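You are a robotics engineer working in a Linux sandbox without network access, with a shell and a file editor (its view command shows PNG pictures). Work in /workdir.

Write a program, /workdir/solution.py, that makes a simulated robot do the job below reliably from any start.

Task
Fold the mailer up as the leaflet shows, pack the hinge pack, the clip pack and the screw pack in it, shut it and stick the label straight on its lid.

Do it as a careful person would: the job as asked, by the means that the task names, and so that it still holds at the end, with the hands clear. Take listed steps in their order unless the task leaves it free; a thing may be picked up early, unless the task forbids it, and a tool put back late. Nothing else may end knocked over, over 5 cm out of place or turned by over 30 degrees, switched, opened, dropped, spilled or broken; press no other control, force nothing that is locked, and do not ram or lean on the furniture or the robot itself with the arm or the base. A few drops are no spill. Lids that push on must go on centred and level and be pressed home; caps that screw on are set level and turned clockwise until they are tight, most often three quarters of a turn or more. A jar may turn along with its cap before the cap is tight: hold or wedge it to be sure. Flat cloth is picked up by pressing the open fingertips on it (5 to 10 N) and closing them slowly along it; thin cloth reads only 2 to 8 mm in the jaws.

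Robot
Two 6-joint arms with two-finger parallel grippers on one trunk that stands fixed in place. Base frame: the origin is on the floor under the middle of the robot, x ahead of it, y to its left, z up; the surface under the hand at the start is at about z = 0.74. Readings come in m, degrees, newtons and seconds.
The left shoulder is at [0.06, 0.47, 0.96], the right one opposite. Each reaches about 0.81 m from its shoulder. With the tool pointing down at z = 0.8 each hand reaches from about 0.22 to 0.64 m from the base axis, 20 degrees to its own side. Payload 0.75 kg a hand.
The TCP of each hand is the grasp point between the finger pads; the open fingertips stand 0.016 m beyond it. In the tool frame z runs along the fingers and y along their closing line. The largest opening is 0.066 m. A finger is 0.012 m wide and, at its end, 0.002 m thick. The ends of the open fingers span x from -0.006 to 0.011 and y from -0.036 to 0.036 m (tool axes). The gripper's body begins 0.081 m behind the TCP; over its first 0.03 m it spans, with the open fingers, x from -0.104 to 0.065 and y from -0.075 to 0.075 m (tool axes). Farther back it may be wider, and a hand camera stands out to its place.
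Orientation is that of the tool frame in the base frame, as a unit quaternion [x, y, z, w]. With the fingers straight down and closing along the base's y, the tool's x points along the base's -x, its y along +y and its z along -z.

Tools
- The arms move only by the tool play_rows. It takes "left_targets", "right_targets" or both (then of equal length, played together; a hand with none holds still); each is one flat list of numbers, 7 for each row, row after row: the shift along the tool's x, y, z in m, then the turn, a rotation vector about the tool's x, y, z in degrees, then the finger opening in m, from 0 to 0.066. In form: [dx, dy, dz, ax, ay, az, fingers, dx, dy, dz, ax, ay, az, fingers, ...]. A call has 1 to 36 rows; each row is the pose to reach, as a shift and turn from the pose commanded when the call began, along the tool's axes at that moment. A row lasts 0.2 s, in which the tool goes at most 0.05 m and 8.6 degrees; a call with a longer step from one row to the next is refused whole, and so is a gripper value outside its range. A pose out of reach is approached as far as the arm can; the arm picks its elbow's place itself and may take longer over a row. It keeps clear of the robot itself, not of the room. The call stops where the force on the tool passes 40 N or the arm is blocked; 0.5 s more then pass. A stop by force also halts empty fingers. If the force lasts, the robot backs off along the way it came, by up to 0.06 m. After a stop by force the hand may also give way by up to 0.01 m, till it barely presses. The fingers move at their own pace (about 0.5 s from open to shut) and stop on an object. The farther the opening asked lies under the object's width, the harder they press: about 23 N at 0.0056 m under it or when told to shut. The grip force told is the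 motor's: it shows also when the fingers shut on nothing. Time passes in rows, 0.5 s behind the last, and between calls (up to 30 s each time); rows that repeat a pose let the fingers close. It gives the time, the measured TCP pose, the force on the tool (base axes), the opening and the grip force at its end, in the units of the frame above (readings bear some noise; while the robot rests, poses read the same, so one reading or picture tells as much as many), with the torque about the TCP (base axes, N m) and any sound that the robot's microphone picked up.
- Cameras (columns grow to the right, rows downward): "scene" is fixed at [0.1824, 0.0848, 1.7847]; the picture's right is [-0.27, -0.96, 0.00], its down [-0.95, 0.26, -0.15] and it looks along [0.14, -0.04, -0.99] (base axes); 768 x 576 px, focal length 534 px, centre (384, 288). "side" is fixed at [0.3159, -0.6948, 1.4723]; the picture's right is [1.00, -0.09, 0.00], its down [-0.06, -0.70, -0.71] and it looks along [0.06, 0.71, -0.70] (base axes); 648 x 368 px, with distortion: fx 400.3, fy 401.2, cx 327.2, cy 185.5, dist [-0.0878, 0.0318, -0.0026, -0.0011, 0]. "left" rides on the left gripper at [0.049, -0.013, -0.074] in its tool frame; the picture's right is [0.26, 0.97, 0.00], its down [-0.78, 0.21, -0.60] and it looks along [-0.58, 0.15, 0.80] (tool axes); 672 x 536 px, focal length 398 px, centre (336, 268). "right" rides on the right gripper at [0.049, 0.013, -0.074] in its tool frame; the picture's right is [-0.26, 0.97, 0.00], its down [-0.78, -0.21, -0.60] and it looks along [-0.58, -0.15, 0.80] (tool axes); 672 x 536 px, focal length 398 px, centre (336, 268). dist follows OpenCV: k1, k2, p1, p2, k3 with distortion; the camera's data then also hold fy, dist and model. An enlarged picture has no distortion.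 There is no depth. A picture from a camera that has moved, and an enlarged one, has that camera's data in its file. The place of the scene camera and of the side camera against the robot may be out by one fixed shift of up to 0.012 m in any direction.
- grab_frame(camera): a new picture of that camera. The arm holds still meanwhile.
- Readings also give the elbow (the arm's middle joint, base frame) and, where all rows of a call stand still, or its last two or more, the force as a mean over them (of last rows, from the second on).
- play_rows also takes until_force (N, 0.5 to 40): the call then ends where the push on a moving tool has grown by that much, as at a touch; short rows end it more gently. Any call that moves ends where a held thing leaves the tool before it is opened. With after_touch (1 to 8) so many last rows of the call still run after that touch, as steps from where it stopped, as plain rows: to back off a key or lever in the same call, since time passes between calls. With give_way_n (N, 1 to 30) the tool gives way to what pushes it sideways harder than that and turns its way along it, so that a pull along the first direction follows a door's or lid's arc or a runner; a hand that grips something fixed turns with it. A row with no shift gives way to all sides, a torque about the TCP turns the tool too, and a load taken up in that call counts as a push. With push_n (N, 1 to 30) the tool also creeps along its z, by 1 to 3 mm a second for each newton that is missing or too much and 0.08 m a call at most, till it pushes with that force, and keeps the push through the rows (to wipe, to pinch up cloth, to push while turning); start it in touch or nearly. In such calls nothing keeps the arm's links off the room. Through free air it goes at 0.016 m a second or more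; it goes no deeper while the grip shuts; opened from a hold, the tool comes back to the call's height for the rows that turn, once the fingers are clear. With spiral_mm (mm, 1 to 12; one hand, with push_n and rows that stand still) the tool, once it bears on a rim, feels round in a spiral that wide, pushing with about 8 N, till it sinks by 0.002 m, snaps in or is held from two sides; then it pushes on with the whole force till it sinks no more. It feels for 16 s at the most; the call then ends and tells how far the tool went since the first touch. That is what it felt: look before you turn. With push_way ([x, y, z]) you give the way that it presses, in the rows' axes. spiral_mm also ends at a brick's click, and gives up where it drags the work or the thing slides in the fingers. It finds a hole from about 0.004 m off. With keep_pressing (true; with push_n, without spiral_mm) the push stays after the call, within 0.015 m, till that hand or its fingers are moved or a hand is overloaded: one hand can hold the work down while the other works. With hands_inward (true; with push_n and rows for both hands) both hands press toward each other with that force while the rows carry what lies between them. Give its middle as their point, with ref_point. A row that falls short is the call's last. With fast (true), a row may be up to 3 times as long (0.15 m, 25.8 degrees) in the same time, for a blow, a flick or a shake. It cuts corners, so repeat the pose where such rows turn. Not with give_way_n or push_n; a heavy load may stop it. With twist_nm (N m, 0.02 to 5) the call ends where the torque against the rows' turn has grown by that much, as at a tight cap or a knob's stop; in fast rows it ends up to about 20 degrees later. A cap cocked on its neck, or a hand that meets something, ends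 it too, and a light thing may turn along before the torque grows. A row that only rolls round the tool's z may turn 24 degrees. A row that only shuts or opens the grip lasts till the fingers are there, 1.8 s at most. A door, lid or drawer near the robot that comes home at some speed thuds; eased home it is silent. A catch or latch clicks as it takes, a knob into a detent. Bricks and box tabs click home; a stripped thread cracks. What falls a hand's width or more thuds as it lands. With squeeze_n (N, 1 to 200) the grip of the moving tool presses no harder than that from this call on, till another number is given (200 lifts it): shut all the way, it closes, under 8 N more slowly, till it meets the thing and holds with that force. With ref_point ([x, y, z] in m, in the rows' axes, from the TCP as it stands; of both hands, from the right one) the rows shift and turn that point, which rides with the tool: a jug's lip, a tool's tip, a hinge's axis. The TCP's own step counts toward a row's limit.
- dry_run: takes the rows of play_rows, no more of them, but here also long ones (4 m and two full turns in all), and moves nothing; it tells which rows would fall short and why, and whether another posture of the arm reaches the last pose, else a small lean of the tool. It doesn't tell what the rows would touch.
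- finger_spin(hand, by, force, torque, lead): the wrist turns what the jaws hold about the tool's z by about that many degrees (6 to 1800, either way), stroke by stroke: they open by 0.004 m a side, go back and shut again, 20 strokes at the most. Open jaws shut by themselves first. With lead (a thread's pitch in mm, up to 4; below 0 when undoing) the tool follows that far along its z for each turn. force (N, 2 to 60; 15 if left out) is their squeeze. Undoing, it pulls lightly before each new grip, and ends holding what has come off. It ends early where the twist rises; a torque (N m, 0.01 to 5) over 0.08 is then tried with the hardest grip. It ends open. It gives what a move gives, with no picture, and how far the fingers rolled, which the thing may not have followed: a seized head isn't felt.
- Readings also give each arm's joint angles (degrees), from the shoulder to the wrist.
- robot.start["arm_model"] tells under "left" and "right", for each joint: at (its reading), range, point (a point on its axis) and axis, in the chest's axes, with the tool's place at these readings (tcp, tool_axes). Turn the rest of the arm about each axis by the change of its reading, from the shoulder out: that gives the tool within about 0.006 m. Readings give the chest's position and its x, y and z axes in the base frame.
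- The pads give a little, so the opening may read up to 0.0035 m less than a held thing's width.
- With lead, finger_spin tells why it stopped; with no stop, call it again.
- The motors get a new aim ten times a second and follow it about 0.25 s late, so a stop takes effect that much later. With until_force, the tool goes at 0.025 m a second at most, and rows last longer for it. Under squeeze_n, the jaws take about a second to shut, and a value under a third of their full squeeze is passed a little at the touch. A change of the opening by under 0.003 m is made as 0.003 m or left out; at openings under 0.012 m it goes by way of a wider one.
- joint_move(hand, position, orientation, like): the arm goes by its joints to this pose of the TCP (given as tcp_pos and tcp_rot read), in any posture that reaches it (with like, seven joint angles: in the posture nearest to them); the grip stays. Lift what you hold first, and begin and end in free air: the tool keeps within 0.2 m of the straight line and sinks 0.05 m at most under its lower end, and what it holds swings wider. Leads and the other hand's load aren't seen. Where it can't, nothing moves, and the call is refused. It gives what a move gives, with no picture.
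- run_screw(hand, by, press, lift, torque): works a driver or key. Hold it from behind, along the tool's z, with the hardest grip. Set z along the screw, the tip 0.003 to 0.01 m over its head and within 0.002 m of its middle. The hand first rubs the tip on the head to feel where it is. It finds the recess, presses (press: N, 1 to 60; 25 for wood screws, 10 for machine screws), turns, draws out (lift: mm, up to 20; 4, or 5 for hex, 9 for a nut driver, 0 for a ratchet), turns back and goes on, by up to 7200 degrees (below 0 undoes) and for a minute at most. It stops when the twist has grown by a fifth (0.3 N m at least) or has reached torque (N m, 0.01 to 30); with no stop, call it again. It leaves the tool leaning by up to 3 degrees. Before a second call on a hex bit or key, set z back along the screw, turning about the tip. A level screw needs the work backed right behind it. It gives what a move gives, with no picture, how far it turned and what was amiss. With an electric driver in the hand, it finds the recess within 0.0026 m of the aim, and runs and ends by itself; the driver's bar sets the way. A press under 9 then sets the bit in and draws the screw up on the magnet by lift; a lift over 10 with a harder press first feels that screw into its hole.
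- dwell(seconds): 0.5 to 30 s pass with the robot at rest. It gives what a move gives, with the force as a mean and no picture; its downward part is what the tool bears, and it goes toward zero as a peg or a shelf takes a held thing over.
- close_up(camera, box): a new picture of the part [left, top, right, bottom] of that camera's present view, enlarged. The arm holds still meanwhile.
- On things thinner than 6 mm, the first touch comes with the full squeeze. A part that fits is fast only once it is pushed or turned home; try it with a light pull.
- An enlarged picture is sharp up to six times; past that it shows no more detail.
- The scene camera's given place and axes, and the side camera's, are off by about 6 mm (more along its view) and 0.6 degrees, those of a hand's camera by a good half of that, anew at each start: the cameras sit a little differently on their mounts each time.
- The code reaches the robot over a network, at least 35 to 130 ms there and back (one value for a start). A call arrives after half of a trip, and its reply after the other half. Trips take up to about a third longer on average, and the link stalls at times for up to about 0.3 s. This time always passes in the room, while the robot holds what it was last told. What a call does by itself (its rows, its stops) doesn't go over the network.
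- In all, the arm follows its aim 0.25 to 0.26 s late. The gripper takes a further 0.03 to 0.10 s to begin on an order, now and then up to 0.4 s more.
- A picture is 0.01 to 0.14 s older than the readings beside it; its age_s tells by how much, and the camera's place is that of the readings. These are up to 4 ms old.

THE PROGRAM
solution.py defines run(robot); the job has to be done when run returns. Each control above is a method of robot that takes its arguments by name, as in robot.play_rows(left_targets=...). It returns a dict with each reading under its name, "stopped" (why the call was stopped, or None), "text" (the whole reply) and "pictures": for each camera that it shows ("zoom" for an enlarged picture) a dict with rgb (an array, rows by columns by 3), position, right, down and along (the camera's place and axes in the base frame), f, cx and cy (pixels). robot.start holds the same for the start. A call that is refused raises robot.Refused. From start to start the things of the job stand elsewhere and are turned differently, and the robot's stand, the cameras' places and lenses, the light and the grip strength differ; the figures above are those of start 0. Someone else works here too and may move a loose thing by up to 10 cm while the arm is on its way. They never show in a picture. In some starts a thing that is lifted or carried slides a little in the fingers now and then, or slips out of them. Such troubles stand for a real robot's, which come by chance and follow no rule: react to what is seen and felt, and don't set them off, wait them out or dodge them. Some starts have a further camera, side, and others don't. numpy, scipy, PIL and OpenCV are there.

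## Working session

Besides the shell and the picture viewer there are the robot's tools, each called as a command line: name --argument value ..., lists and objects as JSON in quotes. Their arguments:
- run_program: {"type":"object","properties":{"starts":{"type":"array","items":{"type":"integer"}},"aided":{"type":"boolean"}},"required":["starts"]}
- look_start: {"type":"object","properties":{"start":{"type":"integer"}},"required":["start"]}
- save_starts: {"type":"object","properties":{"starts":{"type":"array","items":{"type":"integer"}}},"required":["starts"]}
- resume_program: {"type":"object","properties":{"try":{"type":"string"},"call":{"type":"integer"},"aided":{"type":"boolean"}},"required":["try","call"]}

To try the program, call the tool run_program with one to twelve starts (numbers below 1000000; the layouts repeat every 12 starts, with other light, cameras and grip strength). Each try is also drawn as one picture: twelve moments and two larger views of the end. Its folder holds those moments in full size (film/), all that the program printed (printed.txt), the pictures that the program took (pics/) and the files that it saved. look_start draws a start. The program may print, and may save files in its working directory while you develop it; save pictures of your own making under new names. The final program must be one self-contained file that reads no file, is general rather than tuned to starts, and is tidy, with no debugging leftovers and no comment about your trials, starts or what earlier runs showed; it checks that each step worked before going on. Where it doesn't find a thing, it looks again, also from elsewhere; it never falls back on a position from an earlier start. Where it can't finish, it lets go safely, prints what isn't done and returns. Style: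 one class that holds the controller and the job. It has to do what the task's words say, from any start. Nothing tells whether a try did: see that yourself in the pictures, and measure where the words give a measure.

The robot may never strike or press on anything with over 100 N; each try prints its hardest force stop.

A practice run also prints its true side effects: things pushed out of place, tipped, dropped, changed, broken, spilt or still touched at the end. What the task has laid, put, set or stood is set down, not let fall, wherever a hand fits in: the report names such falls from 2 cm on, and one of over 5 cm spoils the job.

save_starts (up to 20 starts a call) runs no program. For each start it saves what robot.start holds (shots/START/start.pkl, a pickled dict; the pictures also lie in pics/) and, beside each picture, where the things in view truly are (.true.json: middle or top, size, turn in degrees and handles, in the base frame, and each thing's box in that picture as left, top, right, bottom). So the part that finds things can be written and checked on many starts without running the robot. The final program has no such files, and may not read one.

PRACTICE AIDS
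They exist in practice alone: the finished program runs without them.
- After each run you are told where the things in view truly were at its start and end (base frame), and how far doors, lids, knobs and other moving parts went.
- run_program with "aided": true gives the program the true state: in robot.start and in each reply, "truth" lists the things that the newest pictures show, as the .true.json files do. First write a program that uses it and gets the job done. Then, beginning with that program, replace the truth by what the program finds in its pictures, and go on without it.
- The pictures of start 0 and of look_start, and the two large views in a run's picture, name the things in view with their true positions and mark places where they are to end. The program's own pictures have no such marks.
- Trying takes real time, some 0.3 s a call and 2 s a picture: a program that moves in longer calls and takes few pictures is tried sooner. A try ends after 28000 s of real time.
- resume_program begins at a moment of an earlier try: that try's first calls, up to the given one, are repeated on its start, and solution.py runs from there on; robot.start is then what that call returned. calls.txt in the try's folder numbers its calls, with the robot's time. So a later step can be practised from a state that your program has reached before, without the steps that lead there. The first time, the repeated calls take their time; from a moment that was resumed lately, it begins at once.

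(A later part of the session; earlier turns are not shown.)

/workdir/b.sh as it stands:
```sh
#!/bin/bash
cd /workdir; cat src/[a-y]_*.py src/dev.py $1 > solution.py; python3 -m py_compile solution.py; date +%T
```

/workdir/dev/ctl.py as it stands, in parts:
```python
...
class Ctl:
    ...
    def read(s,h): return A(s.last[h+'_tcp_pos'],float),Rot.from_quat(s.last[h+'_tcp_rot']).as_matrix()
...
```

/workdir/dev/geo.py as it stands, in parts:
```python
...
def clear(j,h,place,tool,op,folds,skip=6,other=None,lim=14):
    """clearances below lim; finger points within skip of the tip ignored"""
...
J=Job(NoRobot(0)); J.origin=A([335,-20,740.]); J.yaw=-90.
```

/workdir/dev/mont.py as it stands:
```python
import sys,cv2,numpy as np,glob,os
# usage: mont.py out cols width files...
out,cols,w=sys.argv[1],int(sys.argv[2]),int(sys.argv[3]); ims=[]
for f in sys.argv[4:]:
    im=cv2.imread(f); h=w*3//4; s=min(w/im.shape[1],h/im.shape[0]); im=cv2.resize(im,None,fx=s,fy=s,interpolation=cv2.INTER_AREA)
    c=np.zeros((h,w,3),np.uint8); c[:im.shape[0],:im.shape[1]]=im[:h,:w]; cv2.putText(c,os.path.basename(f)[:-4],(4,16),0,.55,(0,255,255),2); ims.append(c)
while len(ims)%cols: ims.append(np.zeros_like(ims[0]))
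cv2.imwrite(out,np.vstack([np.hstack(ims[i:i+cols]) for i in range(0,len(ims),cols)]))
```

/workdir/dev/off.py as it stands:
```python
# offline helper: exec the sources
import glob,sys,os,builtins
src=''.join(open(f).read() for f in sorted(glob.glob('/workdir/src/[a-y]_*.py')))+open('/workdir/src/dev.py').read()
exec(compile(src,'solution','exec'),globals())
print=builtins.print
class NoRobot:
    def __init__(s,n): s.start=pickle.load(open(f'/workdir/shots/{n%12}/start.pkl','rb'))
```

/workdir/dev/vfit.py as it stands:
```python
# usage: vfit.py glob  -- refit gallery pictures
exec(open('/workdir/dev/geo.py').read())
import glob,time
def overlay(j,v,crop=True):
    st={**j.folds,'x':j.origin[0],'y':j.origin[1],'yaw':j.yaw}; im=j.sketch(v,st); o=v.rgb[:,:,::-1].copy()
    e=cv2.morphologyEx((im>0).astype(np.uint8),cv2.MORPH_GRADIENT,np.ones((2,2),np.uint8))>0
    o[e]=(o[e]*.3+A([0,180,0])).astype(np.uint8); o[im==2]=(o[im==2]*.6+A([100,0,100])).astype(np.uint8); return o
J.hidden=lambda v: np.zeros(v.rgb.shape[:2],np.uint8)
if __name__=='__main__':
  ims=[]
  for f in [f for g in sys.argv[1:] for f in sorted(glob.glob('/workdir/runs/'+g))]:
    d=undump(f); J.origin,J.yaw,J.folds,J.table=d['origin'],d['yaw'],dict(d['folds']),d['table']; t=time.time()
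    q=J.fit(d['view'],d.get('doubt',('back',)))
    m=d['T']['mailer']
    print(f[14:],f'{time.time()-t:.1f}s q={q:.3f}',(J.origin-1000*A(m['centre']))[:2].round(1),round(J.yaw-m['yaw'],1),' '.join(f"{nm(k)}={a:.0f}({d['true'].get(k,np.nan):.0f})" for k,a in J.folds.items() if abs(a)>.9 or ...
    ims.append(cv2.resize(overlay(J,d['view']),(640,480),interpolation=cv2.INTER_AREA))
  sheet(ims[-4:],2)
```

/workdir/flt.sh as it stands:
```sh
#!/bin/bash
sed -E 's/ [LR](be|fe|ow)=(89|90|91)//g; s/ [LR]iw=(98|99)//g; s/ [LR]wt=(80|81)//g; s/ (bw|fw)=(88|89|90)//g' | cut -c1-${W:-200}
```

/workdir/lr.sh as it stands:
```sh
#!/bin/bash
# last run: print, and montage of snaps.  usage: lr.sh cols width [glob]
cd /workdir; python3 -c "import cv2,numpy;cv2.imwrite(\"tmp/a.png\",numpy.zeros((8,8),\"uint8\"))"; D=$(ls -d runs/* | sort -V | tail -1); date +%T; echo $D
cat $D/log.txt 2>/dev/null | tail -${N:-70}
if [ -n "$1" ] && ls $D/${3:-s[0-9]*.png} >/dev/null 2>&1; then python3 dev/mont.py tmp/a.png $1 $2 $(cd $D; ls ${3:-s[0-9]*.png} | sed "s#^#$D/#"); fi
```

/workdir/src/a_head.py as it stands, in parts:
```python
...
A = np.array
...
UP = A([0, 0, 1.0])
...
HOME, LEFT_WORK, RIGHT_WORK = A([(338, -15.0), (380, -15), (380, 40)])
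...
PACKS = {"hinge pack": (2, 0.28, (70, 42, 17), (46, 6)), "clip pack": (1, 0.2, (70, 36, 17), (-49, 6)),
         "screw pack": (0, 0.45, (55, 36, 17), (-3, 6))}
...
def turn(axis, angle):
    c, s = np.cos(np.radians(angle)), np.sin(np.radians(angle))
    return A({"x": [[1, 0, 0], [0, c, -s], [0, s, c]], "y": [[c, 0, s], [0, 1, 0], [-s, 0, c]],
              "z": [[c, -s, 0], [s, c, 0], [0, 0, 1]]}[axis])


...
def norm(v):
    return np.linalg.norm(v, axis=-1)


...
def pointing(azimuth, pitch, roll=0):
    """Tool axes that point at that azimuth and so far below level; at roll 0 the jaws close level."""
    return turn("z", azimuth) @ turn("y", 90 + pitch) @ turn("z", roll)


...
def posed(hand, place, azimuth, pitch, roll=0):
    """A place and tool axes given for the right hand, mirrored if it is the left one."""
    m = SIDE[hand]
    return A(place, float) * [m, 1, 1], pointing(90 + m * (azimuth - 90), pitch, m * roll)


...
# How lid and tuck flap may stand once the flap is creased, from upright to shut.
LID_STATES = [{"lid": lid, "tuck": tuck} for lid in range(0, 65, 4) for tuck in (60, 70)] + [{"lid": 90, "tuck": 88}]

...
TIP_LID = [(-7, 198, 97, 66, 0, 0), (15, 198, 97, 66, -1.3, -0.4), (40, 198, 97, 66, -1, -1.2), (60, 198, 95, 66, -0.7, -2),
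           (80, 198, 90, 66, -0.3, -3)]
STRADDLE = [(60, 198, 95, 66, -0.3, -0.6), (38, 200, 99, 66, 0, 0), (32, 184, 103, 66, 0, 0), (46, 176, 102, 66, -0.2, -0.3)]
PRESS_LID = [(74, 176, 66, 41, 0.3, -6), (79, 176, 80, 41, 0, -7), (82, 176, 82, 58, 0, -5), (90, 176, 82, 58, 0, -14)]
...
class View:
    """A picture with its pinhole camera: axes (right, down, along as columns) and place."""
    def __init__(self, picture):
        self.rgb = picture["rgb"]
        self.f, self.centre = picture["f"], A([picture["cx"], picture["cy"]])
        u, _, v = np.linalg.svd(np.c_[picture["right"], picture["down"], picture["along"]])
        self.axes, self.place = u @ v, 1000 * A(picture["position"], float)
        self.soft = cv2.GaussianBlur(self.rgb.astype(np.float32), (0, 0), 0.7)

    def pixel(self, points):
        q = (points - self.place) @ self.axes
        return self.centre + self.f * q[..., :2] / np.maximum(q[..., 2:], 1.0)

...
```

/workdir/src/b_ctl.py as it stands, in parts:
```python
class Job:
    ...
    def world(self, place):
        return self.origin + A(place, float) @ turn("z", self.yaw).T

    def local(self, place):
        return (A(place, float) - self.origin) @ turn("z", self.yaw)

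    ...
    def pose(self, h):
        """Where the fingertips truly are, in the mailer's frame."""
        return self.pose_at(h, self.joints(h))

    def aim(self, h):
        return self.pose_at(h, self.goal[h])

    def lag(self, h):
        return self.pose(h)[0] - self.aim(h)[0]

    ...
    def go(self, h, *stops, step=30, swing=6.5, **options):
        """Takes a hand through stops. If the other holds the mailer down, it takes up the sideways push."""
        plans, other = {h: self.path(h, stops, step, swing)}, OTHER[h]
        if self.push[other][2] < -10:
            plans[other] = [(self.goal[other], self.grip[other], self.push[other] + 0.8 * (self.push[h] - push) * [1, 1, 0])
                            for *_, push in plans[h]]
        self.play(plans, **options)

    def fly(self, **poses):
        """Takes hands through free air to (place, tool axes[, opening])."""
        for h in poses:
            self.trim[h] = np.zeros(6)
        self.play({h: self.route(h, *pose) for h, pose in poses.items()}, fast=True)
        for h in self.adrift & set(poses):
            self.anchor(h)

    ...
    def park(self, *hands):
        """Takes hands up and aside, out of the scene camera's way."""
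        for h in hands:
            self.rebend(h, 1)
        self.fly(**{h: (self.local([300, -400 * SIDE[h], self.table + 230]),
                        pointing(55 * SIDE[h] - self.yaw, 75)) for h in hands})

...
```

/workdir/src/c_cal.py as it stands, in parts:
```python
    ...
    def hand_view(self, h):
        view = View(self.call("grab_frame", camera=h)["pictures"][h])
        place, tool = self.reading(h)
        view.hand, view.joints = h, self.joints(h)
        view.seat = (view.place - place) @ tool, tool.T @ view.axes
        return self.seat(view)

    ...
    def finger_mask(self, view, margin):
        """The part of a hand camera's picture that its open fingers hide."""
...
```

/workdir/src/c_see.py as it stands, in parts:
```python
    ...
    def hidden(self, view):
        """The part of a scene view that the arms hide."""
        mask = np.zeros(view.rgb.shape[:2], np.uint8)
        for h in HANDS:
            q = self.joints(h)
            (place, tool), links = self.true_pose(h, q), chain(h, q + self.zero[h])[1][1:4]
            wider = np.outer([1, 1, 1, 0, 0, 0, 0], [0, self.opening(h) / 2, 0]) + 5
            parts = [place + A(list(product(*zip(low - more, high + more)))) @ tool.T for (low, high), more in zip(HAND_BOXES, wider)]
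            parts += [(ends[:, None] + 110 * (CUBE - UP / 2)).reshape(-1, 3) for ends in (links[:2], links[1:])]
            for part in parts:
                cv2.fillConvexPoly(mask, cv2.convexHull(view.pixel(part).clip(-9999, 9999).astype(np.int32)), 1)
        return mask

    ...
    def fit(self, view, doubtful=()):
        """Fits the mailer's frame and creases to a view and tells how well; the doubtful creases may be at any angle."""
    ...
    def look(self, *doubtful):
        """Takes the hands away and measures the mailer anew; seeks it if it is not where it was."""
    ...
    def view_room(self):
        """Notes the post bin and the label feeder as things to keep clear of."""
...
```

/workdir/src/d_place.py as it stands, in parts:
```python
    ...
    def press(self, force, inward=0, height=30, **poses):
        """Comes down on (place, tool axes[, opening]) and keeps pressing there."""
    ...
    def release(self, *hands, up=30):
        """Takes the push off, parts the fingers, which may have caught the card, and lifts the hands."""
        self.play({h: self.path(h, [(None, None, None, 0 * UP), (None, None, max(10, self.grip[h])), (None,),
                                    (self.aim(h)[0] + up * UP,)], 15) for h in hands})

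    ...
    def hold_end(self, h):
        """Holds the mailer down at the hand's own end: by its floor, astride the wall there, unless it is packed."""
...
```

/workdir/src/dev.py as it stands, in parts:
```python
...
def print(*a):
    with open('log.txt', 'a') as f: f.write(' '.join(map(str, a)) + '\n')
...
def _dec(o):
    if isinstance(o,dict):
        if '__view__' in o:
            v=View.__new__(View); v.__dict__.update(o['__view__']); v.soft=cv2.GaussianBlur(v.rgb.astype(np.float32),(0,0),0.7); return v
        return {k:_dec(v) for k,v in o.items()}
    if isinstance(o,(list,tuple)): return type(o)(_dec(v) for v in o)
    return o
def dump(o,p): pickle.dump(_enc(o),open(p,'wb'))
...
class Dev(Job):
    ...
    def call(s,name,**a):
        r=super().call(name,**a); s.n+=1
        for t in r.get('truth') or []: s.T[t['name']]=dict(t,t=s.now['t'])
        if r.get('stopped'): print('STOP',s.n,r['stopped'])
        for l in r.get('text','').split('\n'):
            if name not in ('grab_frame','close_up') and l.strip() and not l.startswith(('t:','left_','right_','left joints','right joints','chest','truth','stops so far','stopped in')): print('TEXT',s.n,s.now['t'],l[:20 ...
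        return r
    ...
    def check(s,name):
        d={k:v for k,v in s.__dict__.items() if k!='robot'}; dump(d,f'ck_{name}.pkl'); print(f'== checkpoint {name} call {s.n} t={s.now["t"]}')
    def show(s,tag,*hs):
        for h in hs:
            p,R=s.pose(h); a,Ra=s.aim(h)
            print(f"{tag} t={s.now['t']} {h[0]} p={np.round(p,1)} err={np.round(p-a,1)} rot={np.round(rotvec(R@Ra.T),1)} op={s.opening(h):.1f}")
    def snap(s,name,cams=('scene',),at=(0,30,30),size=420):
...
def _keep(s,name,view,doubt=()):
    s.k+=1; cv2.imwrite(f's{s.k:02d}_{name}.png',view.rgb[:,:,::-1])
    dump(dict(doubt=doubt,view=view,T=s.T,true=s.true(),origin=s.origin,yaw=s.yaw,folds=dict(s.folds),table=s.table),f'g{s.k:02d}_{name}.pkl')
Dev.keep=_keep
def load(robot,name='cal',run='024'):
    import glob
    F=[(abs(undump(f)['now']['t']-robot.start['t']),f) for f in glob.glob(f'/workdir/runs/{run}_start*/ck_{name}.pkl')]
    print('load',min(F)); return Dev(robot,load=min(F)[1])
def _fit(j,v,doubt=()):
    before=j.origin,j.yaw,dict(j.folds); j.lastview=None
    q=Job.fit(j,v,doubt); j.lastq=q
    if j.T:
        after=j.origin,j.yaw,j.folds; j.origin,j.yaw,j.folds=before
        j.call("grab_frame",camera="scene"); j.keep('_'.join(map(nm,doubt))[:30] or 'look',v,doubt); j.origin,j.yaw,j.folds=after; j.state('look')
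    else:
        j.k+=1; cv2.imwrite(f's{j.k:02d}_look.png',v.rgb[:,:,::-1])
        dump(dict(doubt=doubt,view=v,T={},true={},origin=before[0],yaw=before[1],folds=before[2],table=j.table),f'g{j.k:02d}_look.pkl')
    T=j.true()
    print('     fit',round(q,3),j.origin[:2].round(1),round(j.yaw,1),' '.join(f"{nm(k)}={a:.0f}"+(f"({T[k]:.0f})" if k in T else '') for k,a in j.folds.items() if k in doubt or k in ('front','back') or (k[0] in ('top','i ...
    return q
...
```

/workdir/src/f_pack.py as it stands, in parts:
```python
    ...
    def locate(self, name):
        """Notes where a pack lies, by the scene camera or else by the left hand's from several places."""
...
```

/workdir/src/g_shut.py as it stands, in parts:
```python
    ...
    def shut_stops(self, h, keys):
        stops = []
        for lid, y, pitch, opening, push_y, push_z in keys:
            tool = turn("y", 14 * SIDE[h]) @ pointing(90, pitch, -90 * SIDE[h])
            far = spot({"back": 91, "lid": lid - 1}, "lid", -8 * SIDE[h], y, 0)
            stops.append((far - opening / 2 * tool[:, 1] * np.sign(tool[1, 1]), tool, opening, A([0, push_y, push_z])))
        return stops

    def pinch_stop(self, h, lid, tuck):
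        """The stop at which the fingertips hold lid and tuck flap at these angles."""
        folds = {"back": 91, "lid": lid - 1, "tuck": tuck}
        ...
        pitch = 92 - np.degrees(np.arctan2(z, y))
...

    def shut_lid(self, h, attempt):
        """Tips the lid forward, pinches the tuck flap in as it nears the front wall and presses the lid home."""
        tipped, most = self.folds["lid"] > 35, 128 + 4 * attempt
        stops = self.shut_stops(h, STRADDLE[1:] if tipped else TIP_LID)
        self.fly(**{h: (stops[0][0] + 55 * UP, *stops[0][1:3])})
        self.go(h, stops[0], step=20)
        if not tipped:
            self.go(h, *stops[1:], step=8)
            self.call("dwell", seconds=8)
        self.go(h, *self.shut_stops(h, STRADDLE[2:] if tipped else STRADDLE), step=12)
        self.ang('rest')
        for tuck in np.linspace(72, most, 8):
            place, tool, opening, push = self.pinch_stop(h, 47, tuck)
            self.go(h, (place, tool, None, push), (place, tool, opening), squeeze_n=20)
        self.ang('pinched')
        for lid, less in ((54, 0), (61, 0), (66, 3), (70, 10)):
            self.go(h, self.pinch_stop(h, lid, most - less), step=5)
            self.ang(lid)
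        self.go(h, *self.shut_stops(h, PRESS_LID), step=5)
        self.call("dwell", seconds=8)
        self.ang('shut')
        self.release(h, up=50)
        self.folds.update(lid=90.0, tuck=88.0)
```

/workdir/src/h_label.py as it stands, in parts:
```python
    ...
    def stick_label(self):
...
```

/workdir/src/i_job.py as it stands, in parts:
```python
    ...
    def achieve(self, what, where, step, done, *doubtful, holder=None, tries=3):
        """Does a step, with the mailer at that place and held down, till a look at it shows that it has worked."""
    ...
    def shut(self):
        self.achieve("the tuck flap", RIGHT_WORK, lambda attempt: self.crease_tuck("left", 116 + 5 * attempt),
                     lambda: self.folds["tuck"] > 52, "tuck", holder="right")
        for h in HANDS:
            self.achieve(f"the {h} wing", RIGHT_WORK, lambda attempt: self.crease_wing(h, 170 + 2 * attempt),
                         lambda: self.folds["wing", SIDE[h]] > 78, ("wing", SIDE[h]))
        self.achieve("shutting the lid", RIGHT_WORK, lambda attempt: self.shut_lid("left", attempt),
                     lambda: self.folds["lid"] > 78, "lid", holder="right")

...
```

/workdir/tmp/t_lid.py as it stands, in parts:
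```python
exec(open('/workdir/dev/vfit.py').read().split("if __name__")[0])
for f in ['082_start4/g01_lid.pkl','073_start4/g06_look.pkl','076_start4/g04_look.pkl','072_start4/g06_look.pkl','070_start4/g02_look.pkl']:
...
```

```bash
cd /workdir && python3 - <<'E'
def sub(p,a,b,n=1):
    s=open(p).read(); assert a in s,(p,a); open(p,'w').write(s.replace(a,b,n))
sub('src/a_head.py','''[{"lid": lid, "tuck": tuck} for lid in range(0, 65, 4) for tuck in (60, 70)] + [{"lid": 90, "tuck": 88}]''','''[{"lid": lid, "tuck": 64 if lid < 66 else 88} for lid in range(0, 91, 3)]''')
sub('src/c_see.py','''        """The part of a scene view that the arms hide."""
''','''        """The part of a view that the arms hide."""
        if view.hand:
            return self.finger_mask(view, 7)
''')
sub('src/a_head.py','''        self.rgb = picture["rgb"]
''','''        self.rgb, self.hand = picture["rgb"], None
''')
sub('src/dev.py',"v=View.__new__(View);","v=View.__new__(View); v.hand=None;")
s=open('src/g_shut.py').read()
a=s.index('    def shut_lid')
s=s[:a]+'''    def tuck_in(self, h, most):
        """Tips the lid forward and pinches the tuck flap in, to that angle, as it nears the front wall."""
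        tipped = self.folds["lid"] > 35
        stops = self.shut_stops(h, STRADDLE[1:] if tipped else TIP_LID)
        self.fly(**{h: (stops[0][0] + 55 * UP, *stops[0][1:3])})
        self.go(h, stops[0], step=20)
        if not tipped:
            self.go(h, *stops[1:], step=8)
            self.call("dwell", seconds=8)
        self.go(h, *self.shut_stops(h, STRADDLE[2:] if tipped else STRADDLE), step=12)
        self.ang('rest')
        for tuck in np.linspace(72, most, 8):
            place, tool, opening, push = self.pinch_stop(h, 47, tuck)
            self.go(h, (place, tool, None, push), (place, tool, opening), squeeze_n=20)
        self.ang('pinched')
        for lid, less in ((54, 0), (61, 0), (66, 3), (70, 10)):
            self.go(h, self.pinch_stop(h, lid, most - less), step=5)
            self.ang(lid)

    def shut_lid(self, h, attempt):
        """Gets the tuck flap behind the front wall and presses the lid home."""
        stops = self.shut_stops(h, PRESS_LID)
        if self.folds["lid"] < 68:
            self.tuck_in(h, 128 + 4 * attempt)
        else:
            stops = stops[2:]
            self.fly(**{h: (stops[0][0] + 50 * UP, *stops[0][1:3])})
        self.go(h, *stops, step=5)
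        self.call("dwell", seconds=8)
        self.ang('shut')
        self.release(h, up=50)
        self.folds.update(LID_STATES[-1])

    def lid_is_shut(self):
        """Measures the lid from the side, as a view from above does not show how high it stands."""
        self.fly(left=(*posed("left", (150, -10, 200), 180, 50), 66))
        self.call("dwell", seconds=0.5)
        frame = self.origin, self.yaw
        self.fit(self.hand_view("left"), ["lid"])
        self.origin, self.yaw = frame
        return self.folds["lid"] > 82
'''
open('src/g_shut.py','w').write(s)
sub('src/i_job.py','lambda: self.folds["lid"] > 78, "lid"','self.lid_is_shut, "lid"')
sub('src/dev.py',"dump(dict(doubt=doubt,view=view,T=s.T,","dump(dict(hid=s.hidden(view),doubt=doubt,view=view,T=s.T,")
sub('src/dev.py',"dump(dict(doubt=doubt,view=v,T={},","dump(dict(hid=j.hidden(v),doubt=doubt,view=v,T={},")
sub('dev/vfit.py',"J.hidden=lambda v: np.zeros(v.rgb.shape[:2],np.uint8)","J.hidden=lambda v: d['hid'] if 'hid' in d else np.zeros(v.rgb.shape[:2],np.uint8)")
E
cat > dev/e36.py <<'E'
def main(robot):
    j=load(robot,'wingR','070'); j.locked={-1,1}; j.view_room()
    for n in PACKS: j.locate(n)
    print(j.lid_is_shut()); j.folds.update(lid=0.,tuck=66.)
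    j.trace=1; j.hold_end('right'); j.trace=0; j.snap('held',cams=('side',),at=(93,-24,58),size=110)
    j.shut_lid('left',0); j.show('hold','right');  j.release('right',up=40); j.look('lid')
    print(j.lid_is_shut())
    j.achieve("the label", RIGHT_WORK, lambda _: j.stick_label(), j.labelled, tries=1)
    j.snap('end',cams=('scene','side'),size=300); j.check('end')
E
./b.sh dev/e36.py
```

```text
11:21:19
```

resume_program --try "070_start4" --call 604 --aided true

```text
start 4: the program ran to its end; ended at 1023 s after 68 calls; force stops 0; side effects: none; picture: runs/084_start4/film.png
truly, at the start (base frame, m): mailer middle [0.445, 0.052, 0.741], turned 132.0 degrees; hinge pack middle [0.326, 0.297, 0.748], turned 48.0 degrees; mailer inside top [0.442, 0.049, 0.743], turned 132.0 degrees; clip pack middle [0.466, 0.257, 0.748], turned -32.0 degrees; screw pack middle [0.52, 0.369, 0.748], turned -151.0 degrees; label middle [0.499, -0.4, 0.815], turned -89.0 degrees; mailer right inner wall middle [0.32, 0.191, 0.741], turned to 0.0 degrees (shut 90.0, open 0.0); mailer right wall top middle [0.34, 0.169, 0.741], turned to 0.0 degrees (shut 90.0, open 0.0); mailer lid middle [0.324, -0.056, 0.741], turned to -0.0 degrees (shut 90.0, open 0.0); mailer right outer wall middle [0.361, 0.146, 0.741], turned to -0.0 degrees (shut 90.0, open 0.0); mailer back wall middle [0.384, -0.002, 0.741], turned to -0.0 degrees (shut 90.0, open 0.0); mailer right front ear middle [0.425, 0.194, 0.741], turned to -0.0 degrees (shut 90.0, open 0.0); mailer left lid wing middle [0.395, -0.136, 0.741], turned to 0.0 degrees (shut 90.0, open 0.0); mailer tuck flap middle [0.268, -0.107, 0.741], turned to -0.0 degrees (shut 90.0, open 0.0); mailer left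 back ear middle [0.464, -0.09, 0.741], turned to 0.0 degrees (shut 90.0, open 0.0); mailer right lid wing middle [0.252, 0.023, 0.741], turned to 0.0 degrees (shut 90.0, open 0.0)
truly, at the end (base frame, m): mailer middle [0.344, -0.036, 0.741], turned -69.0 degrees; clip pack middle [0.335, 0.034, 0.751], turned -158.0 degrees; screw pack middle [0.343, -0.002, 0.751], turned -158.0 degrees; label middle [0.499, -0.4, 0.815], turned -89.0 degrees; label feeder middle [0.539, -0.399, 0.777], turned -89.0 degrees; mailer right wall top middle [0.378, -0.125, 0.797], turned to 81.6 degrees (shut 90.0, open 0.0); mailer right front ear middle [0.349, -0.136, 0.768], turned to 89.5 degrees (shut 90.0, open 0.0); mailer right outer wall middle [0.379, -0.128, 0.769], turned to 89.5 degrees (shut 90.0, open 0.0); mailer right inner wall middle [0.377, -0.121, 0.77], turned to 97.6 degrees (shut 90.0, open 0.0); mailer right lid wing middle [0.376, -0.117, 0.774], turned to 89.1 degrees (shut 90.0, open 0.0); mailer left wall top middle [0.31, 0.053, 0.797], turned to 81.1 degrees (shut 90.0, open 0.0); mailer front wall middle [0.293, -0.055, 0.769], turned to 89.3 degrees (shut 90.0, open 0.0); mailer tuck flap middle [0.296, -0.054, 0.768], turned to 88.1 degrees (shut 90.0, open 0.0); mailer left outer wall middle [0.309, 0.056, 0.769], turned to 89.6 degrees (shut 90.0, open 0.0); mailer lid middle [0.345, -0.036, 0.794], turned to 91.4 degrees (shut 90.0, open 0.0); mailer left inner wall middle [0.311, 0.05, 0.771], turned to 99.1 degrees (shut 90.0, open 0.0)
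truly, parts that move: mailer right inner wall turns from 90 (shut) to 0 (open) degrees: 0 at the start, 0 to 97.6 on the way, 97.6 at the end; mailer right wall top turns from 90 (shut) to 0 (open) degrees: 0 at the start, 0 to 83 on the way, 81.6 at the end; mailer lid turns from 90 (shut) to 0 (open) degrees: -0 at the start, -1.4 to 91.5 on the way, 91.4 at the end; mailer right outer wall turns from 90 (shut) to 0 (open) degrees: -0 at the start, -0 to 90.5 on the way, 89.5 at the end; mailer back wall turns from 90 (shut) to 0 (open) degrees: -0 at the start, -0 to 91.1 on the way, 91.1 at the end; mailer right front ear turns from 90 (shut) to 0 (open) degrees: -0 at the start, -0 to 91.1 on the way, 89.5 at the end; mailer left lid wing turns from 90 (shut) to 0 (open) degrees: 0 at the start, 0 to 88.9 on the way, 87.7 at the end; mailer tuck flap turns from 90 (shut) to 0 (open) degrees: -0 at the start, -0 to 117.6 on the way, 88.1 at the end
```

```bash
cd /workdir && N=90 ./lr.sh 3 480 | ./flt.sh
```

```text
11:24:19
runs/084_start4
load (0.10000000000002274, '/workdir/runs/070_start4/ck_wingR.pkl')
locate hinge pack (array([380.23,  -5.72, 739.87]), np.float64(-7.980630062688383), array([70, 42, 17])) 80.38126600282908
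locate clip pack (array([394.5 ,  89.44, 739.87]), np.float64(-1.7036884607285019), array([70, 36, 17])) 39.73117213896675
locate screw pack (array([385.32,  42.78, 739.87]), np.float64(-0.9475970110347741), array([55, 36, 17])) 10.937579235760781
  ## look box [-7.  1.  1.] 1 tilt 0  Llidwing=86 lid=-1 Rlidwing=89 tuckflap=66
     fit 0.845 [380.4  38.5] -92.1 front=90(90) back=90(89) lid=-3(-1)
False
   617 t=930.5 r p=[ 93.7 -25.   67.7] e=[ 1.2 -1.  -1.3] F=[0. 0. 0.] op=0
   618 t=931.2 r p=[ 91.7 -23.5  69.3] e=[-0.8  0.5  0.3] F=[0. 0. 0.] op=0
   619 t=932.1 r p=[ 91.8 -24.4  69.4] e=[-0.7 -0.4  0.4] F=[0. 0. 0.] op=0
   620 t=932.9 r p=[ 91.7 -22.5  70.6] e=[-0.8  1.5  1.6] F=[0. 0. 0.] op=0
   621 t=933.6 r p=[ 93.  -24.5  68.9] e=[ 0.5 -0.5 -0.1] F=[0. 0. 0.] op=0
   622 t=935.2 r p=[ 94.8 -25.7  56.1] e=[ 2.3 -1.7 -4.9] F=[ -1.2   0.  -14. ] op=0
   623 t=936.1 r p=[ 94.  -25.7  55.9] e=[ 1.5 -1.7 -0.3] F=[ -1.2   0.  -14. ] op=0
  ## held box [-5.  2.  1.] 1 tilt 0  Llidwing=86 lid=-1 Riw=96 Rlidwing=89 Rwt=83
  ## rest box [-5.  2.  1.] 1 tilt 0  Llidwing=88 lid=47 Riw=96 Rlidwing=89 Rwt=83 tuckflap=66
  ## pinched box [-6.  2.  1.] 1 tilt 0  Llidwing=88 lid=53 Riw=96 Rlidwing=89 Rwt=83 tuckflap=117
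  ## 54 box [-6.  2.  1.] 1 tilt 0  Llidwing=88 lid=61 Riw=96 Rlidwing=89 Rwt=83 tuckflap=117
  ## 61 box [-6.  2.  1.] 1 tilt 0  lid=68 Riw=96 Rlidwing=89 Rwt=83 tuckflap=118
  ## 66 box [-6.  2.  1.] 1 tilt 0  lid=73 Riw=96 Rlidwing=89 Rwt=83 tuckflap=110
  ## 70 box [-6.  2.  1.] 1 tilt 0  lid=73 Riw=96 Rlidwing=89 Rwt=83 tuckflap=109
  ## shut box [-6.  2.  1.] 1 tilt 0  Llidwing=89 lid=92 Riw=96 Rlidwing=89 Rwt=83 tuckflap=88
hold t=982.9 r p=[ 93.5 -25.   56.1] err=[ 1. -1. -0.] rot=[ 1.9 -1.4  2. ] op=0.0
  ## look box [62. -3.  1.] 12 tilt 0  Rlidwing=89 Rwt=82 tuckflap=88
     fit 0.077 [337.7  25.5] -81.3 front=90(89) back=95 lid=71
  ## look box [-3.  4.  1.] 1 tilt 0  Rlidwing=89 Rwt=82 tuckflap=88
     fit 0.933 [341.2 -39.9] -69.9 front=90(89) back=91 lid=58
  ## look box [-4.  4.  1.] 1 tilt 0  bw=91 Llidwing=88 lid=91 Rlidwing=89 Rwt=82 tuckflap=88
     fit 0.463 [341.7 -40.9] -69.9 front=89(89) back=92(91) lid=63(91)
False
===== the label 0 662 995.2
== checkpoint the_label0 call 662 t=995.2
TEXT 664 1007.7 left hand out of reach, approached as far as the arm can: row 2 (row 2: the arm would meet the robot's body; short by 0.004 m and 0.0 degrees)
Trouble with the label: a hand fell short of its way
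  ## look box [-3.  4.  1.] 1 tilt 0  lid=91 Rlidwing=89 Rwt=82 tuckflap=88
     fit 0.954 [341.1 -39.9] -69.9 front=90(89) back=91
labelled None 0.16304347826086957
Traceback (most recent call last):
  File "solution.py", line 1804, in run
    try: main(robot)
  File "solution.py", line 1850, in main
    j.achieve("the label", RIGHT_WORK, lambda _: j.stick_label(), j.labelled, tries=1)
  File "solution.py", line 1691, in achieve
    raise Trouble(f"{tries} tries did not do it")
<run_path>.Trouble: 1 tries did not do it
```

View /workdir/tmp/a.png

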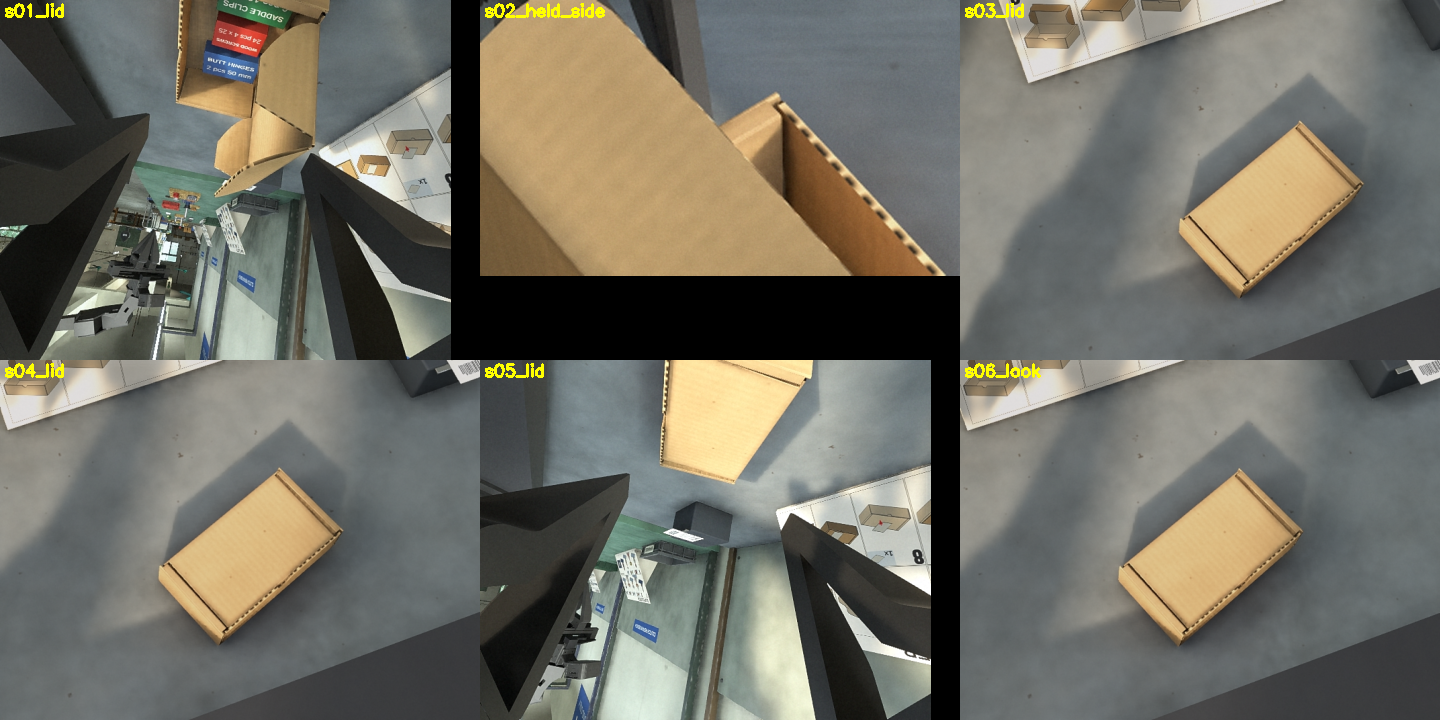

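```bash
cd /workdir && cat > dev/e37.py <<'E'
def zoom(j,name,at,size):
    v=j.hand_view('left'); u,w=v.pixel(j.world(at)); r=size*v.f/norm(j.world(at)-v.place)/2
    p=j.call('close_up',camera='left',box=[int(u-r),int(w-.8*r),int(u+r),int(w+.8*r)])['pictures']['zoom']['rgb']
    j.k+=1; cv2.imwrite(f's{j.k:02d}_{name}.png',np.ascontiguousarray(p[:,:,::-1])); j.show(name,'right'); j.ang(name)
def main(robot):
    j=load(robot,'shut','076'); j.locked={-1,1}; j.packs={'hinge pack':(j.world([46,6,0]),0,A([70,42,17]))}
    j.fly(left=(A([60,-85,82]),pointing(50,25,180),66))
    S=lambda n: zoom(j,n,(95,-24,58),50)
    j.hold_end('right'); S('held')
    j.call('dwell',seconds=30); S('later')
    j.go('right',(None,None,None,0*UP),(None,)); S('off')
    j.go('right',(None,None,10),(None,)); S('open')
    j.go('right',(j.aim('right')[0]+15*UP,)); S('up')
    j.go('right',(j.aim('right')[0]+10*UP,)); S('up2')
E
python3 - <<'E'
exec(open('/workdir/dev/geo.py').read())
J.origin=A([380,40,740.]); F={k:90. for k in J.folds}
for p,a in (((60,-85,82),(50,25,180)),((60,-85,82),(45,35,180)),((70,-75,82),(40,40,180)),((70,-85,70),(30,30,180))):
    print(clear(J,'left',A(p,float),pointing(*a),66,F,other=(*posed('right',(92.5,-24,61),180,21,-90),0)))
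E
```

```text
({'stand': (0.0, 'f+87')}, array([  76.91,   35.15,  114.48, -127.09,   43.03,  -26.43]))
({'stand': (0.0, 'd405')}, array([  73.3 ,   30.61,  113.49, -122.54,   27.43,  -37.12]))
({'stand': (0.0, 'd405')}, array([  69.67,   30.34,  109.39, -117.62,   16.92,  -48.39]))
({'front': (9.3, 'f-6'), 'lid': (11.0, 'f-6'), 'tuck': (11.0, 'f-6'), 'stand': (0.0, 'rail'), 'joint': (7.5, 3)}, array([  67.3 ,   33.6 ,  116.47, -167.46,   30.47,   -7.19]))
```

```bash
cd /workdir && cat > dev/e37.py <<'E'
def zoom(j,name,at,size,h):
    v=j.hand_view(h); u,w=v.pixel(j.world(at)); r=size*v.f/norm(j.world(at)-v.place)/2
    p=j.call('close_up',camera=h,box=[int(u-r),int(w-.8*r),int(u+r),int(w+.8*r)])['pictures']['zoom']['rgb']
    j.k+=1; cv2.imwrite(f's{j.k:02d}_{name}.png',np.ascontiguousarray(p[:,:,::-1]))
def main(robot):
    j=load(robot,'shut','076'); j.locked={-1,1}; j.packs={'hinge pack':(j.world([46,6,0]),0,A([70,42,17]))}
    def S(n): zoom(j,n,j.pose('right')[0],36,'right'); j.show(n,'right'); j.snap(n,cams=('side',),at=j.pose('right')[0],size=70)
    j.hold_end('right'); S('held')
    j.call('dwell',seconds=30); S('later')
    j.go('right',(None,None,None,0*UP),(None,)); S('off')
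    j.go('right',(None,None,10),(None,)); S('open')
    j.go('right',(j.aim('right')[0]+15*UP,)); S('up')
    j.go('right',(j.aim('right')[0]+10*UP,)); S('up2')
E
./b.sh dev/e37.py
```

```text
11:25:03
```

resume_program --try "076_start4" --call 656 --aided true

```text
start 4: the program ran to its end; ended at 1028 s after 28 calls; force stops 0; side effects: pk mailer right roll is still touched; picture: runs/085_start4/film.png
truly, at the start (base frame, m): mailer middle [0.445, 0.052, 0.741], turned 132.0 degrees; hinge pack middle [0.326, 0.297, 0.748], turned 48.0 degrees; mailer inside top [0.442, 0.049, 0.743], turned 132.0 degrees; clip pack middle [0.466, 0.257, 0.748], turned -32.0 degrees; screw pack middle [0.52, 0.369, 0.748], turned -151.0 degrees; label middle [0.499, -0.4, 0.815], turned -89.0 degrees; mailer right inner wall middle [0.32, 0.191, 0.741], turned to 0.0 degrees (shut 90.0, open 0.0); mailer right wall top middle [0.34, 0.169, 0.741], turned to 0.0 degrees (shut 90.0, open 0.0); mailer lid middle [0.324, -0.056, 0.741], turned to -0.0 degrees (shut 90.0, open 0.0); mailer right outer wall middle [0.361, 0.146, 0.741], turned to -0.0 degrees (shut 90.0, open 0.0); mailer back wall middle [0.384, -0.002, 0.741], turned to -0.0 degrees (shut 90.0, open 0.0); mailer right front ear middle [0.425, 0.194, 0.741], turned to -0.0 degrees (shut 90.0, open 0.0); mailer left lid wing middle [0.395, -0.136, 0.741], turned to 0.0 degrees (shut 90.0, open 0.0); mailer tuck flap middle [0.268, -0.107, 0.741], turned to -0.0 degrees (shut 90.0, open 0.0); mailer left back ear middle [0.464, -0.09, 0.741], turned to 0.0 degrees (shut 90.0, open 0.0); mailer right lid wing middle [0.252, 0.023, 0.741], turned to 0.0 degrees (shut 90.0, open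 0.0)
truly, at the end (base frame, m): mailer middle [0.385, 0.038, 0.749], turned -92.0 degrees; label middle [0.499, -0.4, 0.815], turned -89.0 degrees; mailer right wall top middle [0.382, -0.053, 0.812], turned to 83.1 degrees (shut 90.0, open 0.0); mailer right front ear middle [0.351, -0.054, 0.783], turned to 89.5 degrees (shut 90.0, open 0.0); mailer right lid wing middle [0.383, -0.047, 0.789], turned to 89.2 degrees (shut 90.0, open 0.0); mailer right outer wall middle [0.382, -0.058, 0.784], turned to 89.5 degrees (shut 90.0, open 0.0); mailer right inner wall middle [0.382, -0.051, 0.785], turned to 96.1 degrees (shut 90.0, open 0.0); mailer lid middle [0.387, 0.042, 0.802], turned to 91.2 degrees (shut 90.0, open 0.0); mailer tuck flap middle [0.334, 0.042, 0.777], turned to 88.3 degrees (shut 90.0, open 0.0); mailer front wall middle [0.331, 0.042, 0.777], turned to 89.4 degrees (shut 90.0, open 0.0); mailer back wall middle [0.439, 0.038, 0.776], turned to 91.0 degrees (shut 90.0, open 0.0); mailer left lid wing middle [0.39, 0.128, 0.776], turned to 88.9 degrees (shut 90.0, open 0.0); mailer left inner wall middle [0.389, 0.131, 0.772], turned to 98.4 degrees (shut 90.0, open 0.0); mailer left wall top middle [0.39, 0.137, 0.798], turned to 80.8 degrees (shut 90.0, open 0.0); mailer left outer wall middle [0.389, 0.138, 0.77], turned to 89.6 degrees (shut 90.0, open 0.0); sample mailer leaflet middle [0.725, -0.014, 0.873], turned -89.0 degrees
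truly, parts that move: mailer right inner wall turns from 90 (shut) to 0 (open) degrees: 0 at the start, 0 to 96.1 on the way, 96.1 at the end; mailer right wall top turns from 90 (shut) to 0 (open) degrees: 0 at the start, 0 to 87.6 on the way, 83.1 at the end; mailer lid turns from 90 (shut) to 0 (open) degrees: -0 at the start, -0 to 91.4 on the way, 91.2 at the end; mailer right outer wall turns from 90 (shut) to 0 (open) degrees: -0 at the start, -0 to 90.5 on the way, 89.5 at the end; mailer back wall turns from 90 (shut) to 0 (open) degrees: -0 at the start, -0 to 91.1 on the way, 91 at the end; mailer right front ear turns from 90 (shut) to 0 (open) degrees: -0 at the start, -0 to 90.1 on the way, 89.5 at the end; mailer left lid wing turns from 90 (shut) to 0 (open) degrees: 0 at the start, 0 to 88.9 on the way, 88.9 at the end; mailer tuck flap turns from 90 (shut) to 0 (open) degrees: -0 at the start, -0 to 88.3 on the way, 88.3 at the end
```

```bash
cd /workdir && N=90 ./lr.sh 4 400 | ./flt.sh
```

```text
11:26:59
runs/085_start4
load (0.7000000000000455, '/workdir/runs/076_start4/ck_shut.pkl')
held t=991.8 r p=[ 92.8 -25.4  55.9] err=[ 0.3 -1.4  0.1] rot=[ 1.6 -2.   2. ] op=0.0
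  ## held box [-5.  2.  1.] 1 tilt 0  bw=91 Llidwing=89 lid=91 Riw=93 Rlidwing=89 Rwt=88 tuckflap=88
later t=1022.6 r p=[ 92.3 -25.1  55.9] err=[-0.2 -1.1  0.2] rot=[ 1.7 -1.7  2.2] op=0.0
  ## later box [-5.  3.  1.] 1 tilt 0  bw=91 Llidwing=89 lid=91 Riw=93 Rlidwing=89 Rwt=88 tuckflap=88
off t=1024.4 r p=[ 90.7 -22.1  56.3] err=[-1.8  1.9  0.6] rot=[0.6 0.2 0.3] op=0.0
  ## off box [-7. 10.  2.] -1 tilt 0  bw=91 Llidwing=89 lid=91 Riw=93 Rlidwing=89 Rwt=86 tuckflap=88
open t=1025.8 r p=[ 88.7 -21.7  61.6] err=[-3.8  2.3  5.8] rot=[0.7 1.1 0.3] op=9.2
  ## open box [-7. 10.  1.] -1 tilt 0  bw=91 Llidwing=89 lid=91 Riw=94 Rlidwing=89 Rwt=86 tuckflap=88
up t=1027.0 r p=[ 93.4 -23.9  68. ] err=[ 0.9  0.1 -2.8] rot=[-0.3 -0.3  0.2] op=10.3
  ## up box [0. 6. 5.] -1 tilt 2  bw=91 Llidwing=89 lid=91 Riw=94 Rlidwing=89 Rwt=86 tuckflap=88
up2 t=1028.0 r p=[ 94.  -23.7  77.2] err=[ 1.5  0.3 -3.6] rot=[ 0.1 -0.4  0.1] op=10.3
  ## up2 box [3. 7. 9.] -1 tilt 4  bw=91 Llidwing=89 lid=91 Riw=96 Rlidwing=89 Rwt=83 tuckflap=88
```

View /workdir/tmp/a.png

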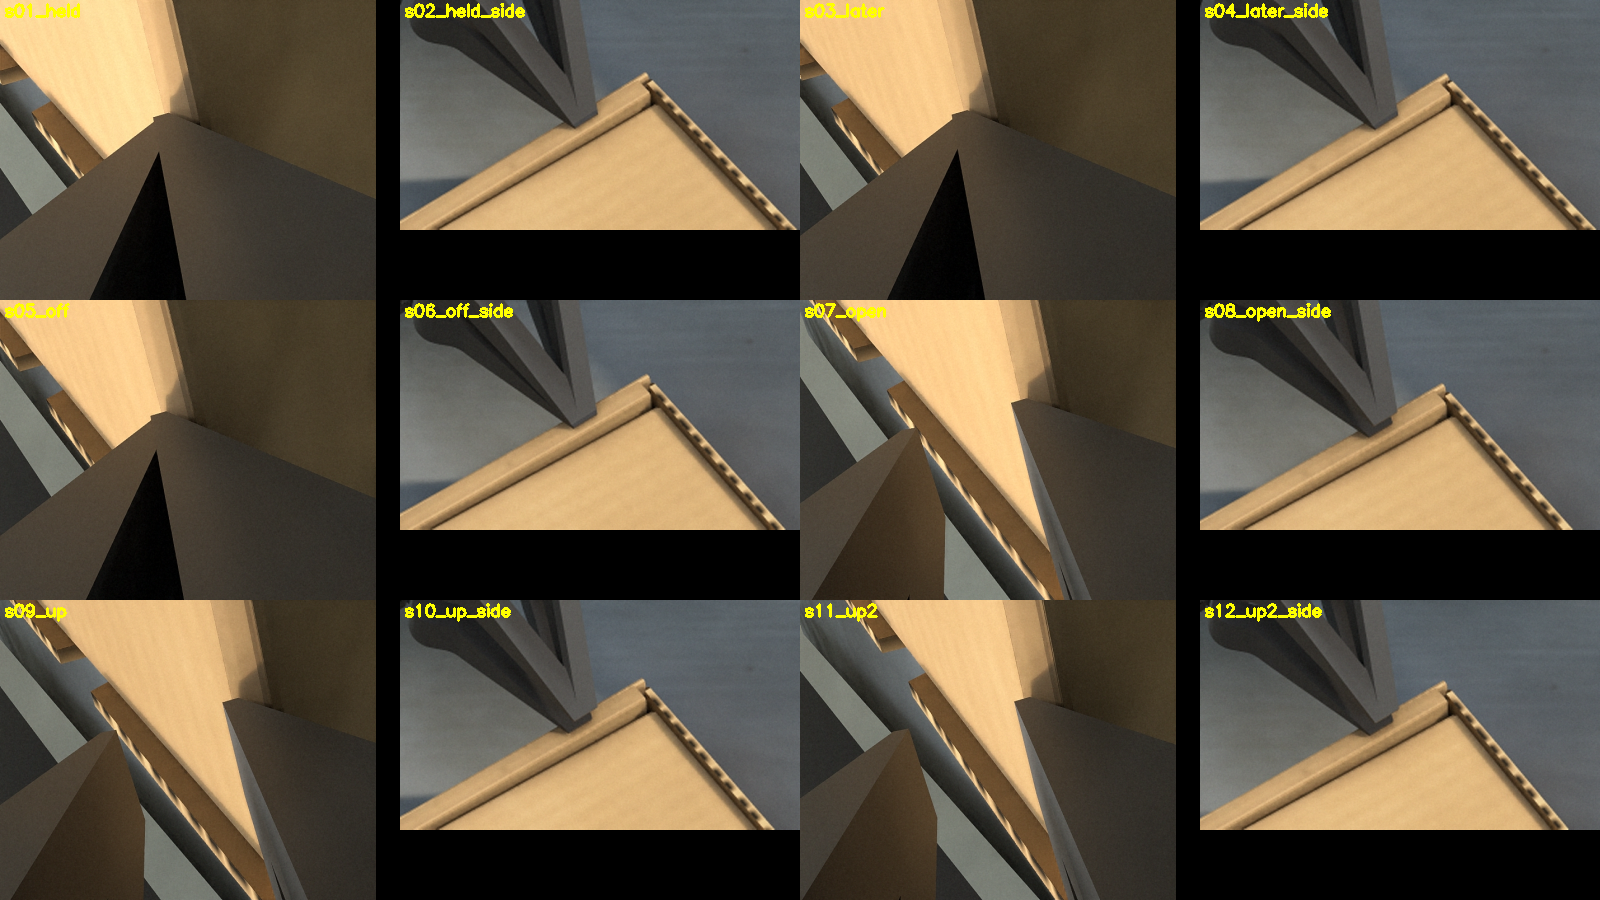

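```bash
cd /workdir && cat > dev/e37.py <<'E'
def main(robot):
    j=load(robot,'shut','076'); j.locked={-1,1}; j.packs={'hinge pack':(j.world([46,6,0]),0,A([70,42,17]))}
    j.call('grab_frame',camera='scene'); m=j.T['mailer']; off=j.local(1000*A(m['centre'])); dyaw=m['yaw']-j.yaw
    def sync():
        j.call('grab_frame',camera='scene'); m=j.T['mailer']; j.yaw=m['yaw']-dyaw; j.origin=np.r_[(1000*A(m['centre'])-turn('z',j.yaw)@off)[:2],j.table]; return m['centre'][2]*1000-741
    for roll,pitch,op,F,x in ((0,41,0,14,93),(0,41,44,14,93),(0,41,44,22,93),(0,25,44,22,93),(0,58,44,22,94),(-90,41,0,8,93),(-90,41,0,11,93),(-90,60,0,14,94),(-90,78,0,18,94.5),(0,41,0,22,93)):
        h='right'
        j.press(F,inward=[-.08*F,0,0],right=(*posed(h,(x,-22,58.5+(4 if roll==0 else 1.5)*np.cos(np.radians(pitch))),180,pitch,roll),op))
        j.call('dwell',seconds=8); p=j.pose(h)[0]; j.ang('held')
        j.release(h,up=18); z=sync(); print('>>>',roll,pitch,op,F,p.round(1),'lifted',z)
        if z>1.5:
            j.go(h,(j.aim(h)[0]-16*UP,)); j.press(14,left=(A([20,0,57.]),pointing(20,65)))
            for k in range(6):
                j.go(h,(j.aim(h)[0]+[5,0,1.5],),(None,)); print('   pull',j.lag(h).round(1))
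            j.release('left',up=60); j.park('left'); j.ang('pulled')
        j.go(h,(j.aim(h)[0]+[10,0,15],)); print('    then',sync())
E
./b.sh dev/e37.py
```

```text
11:27:38
```

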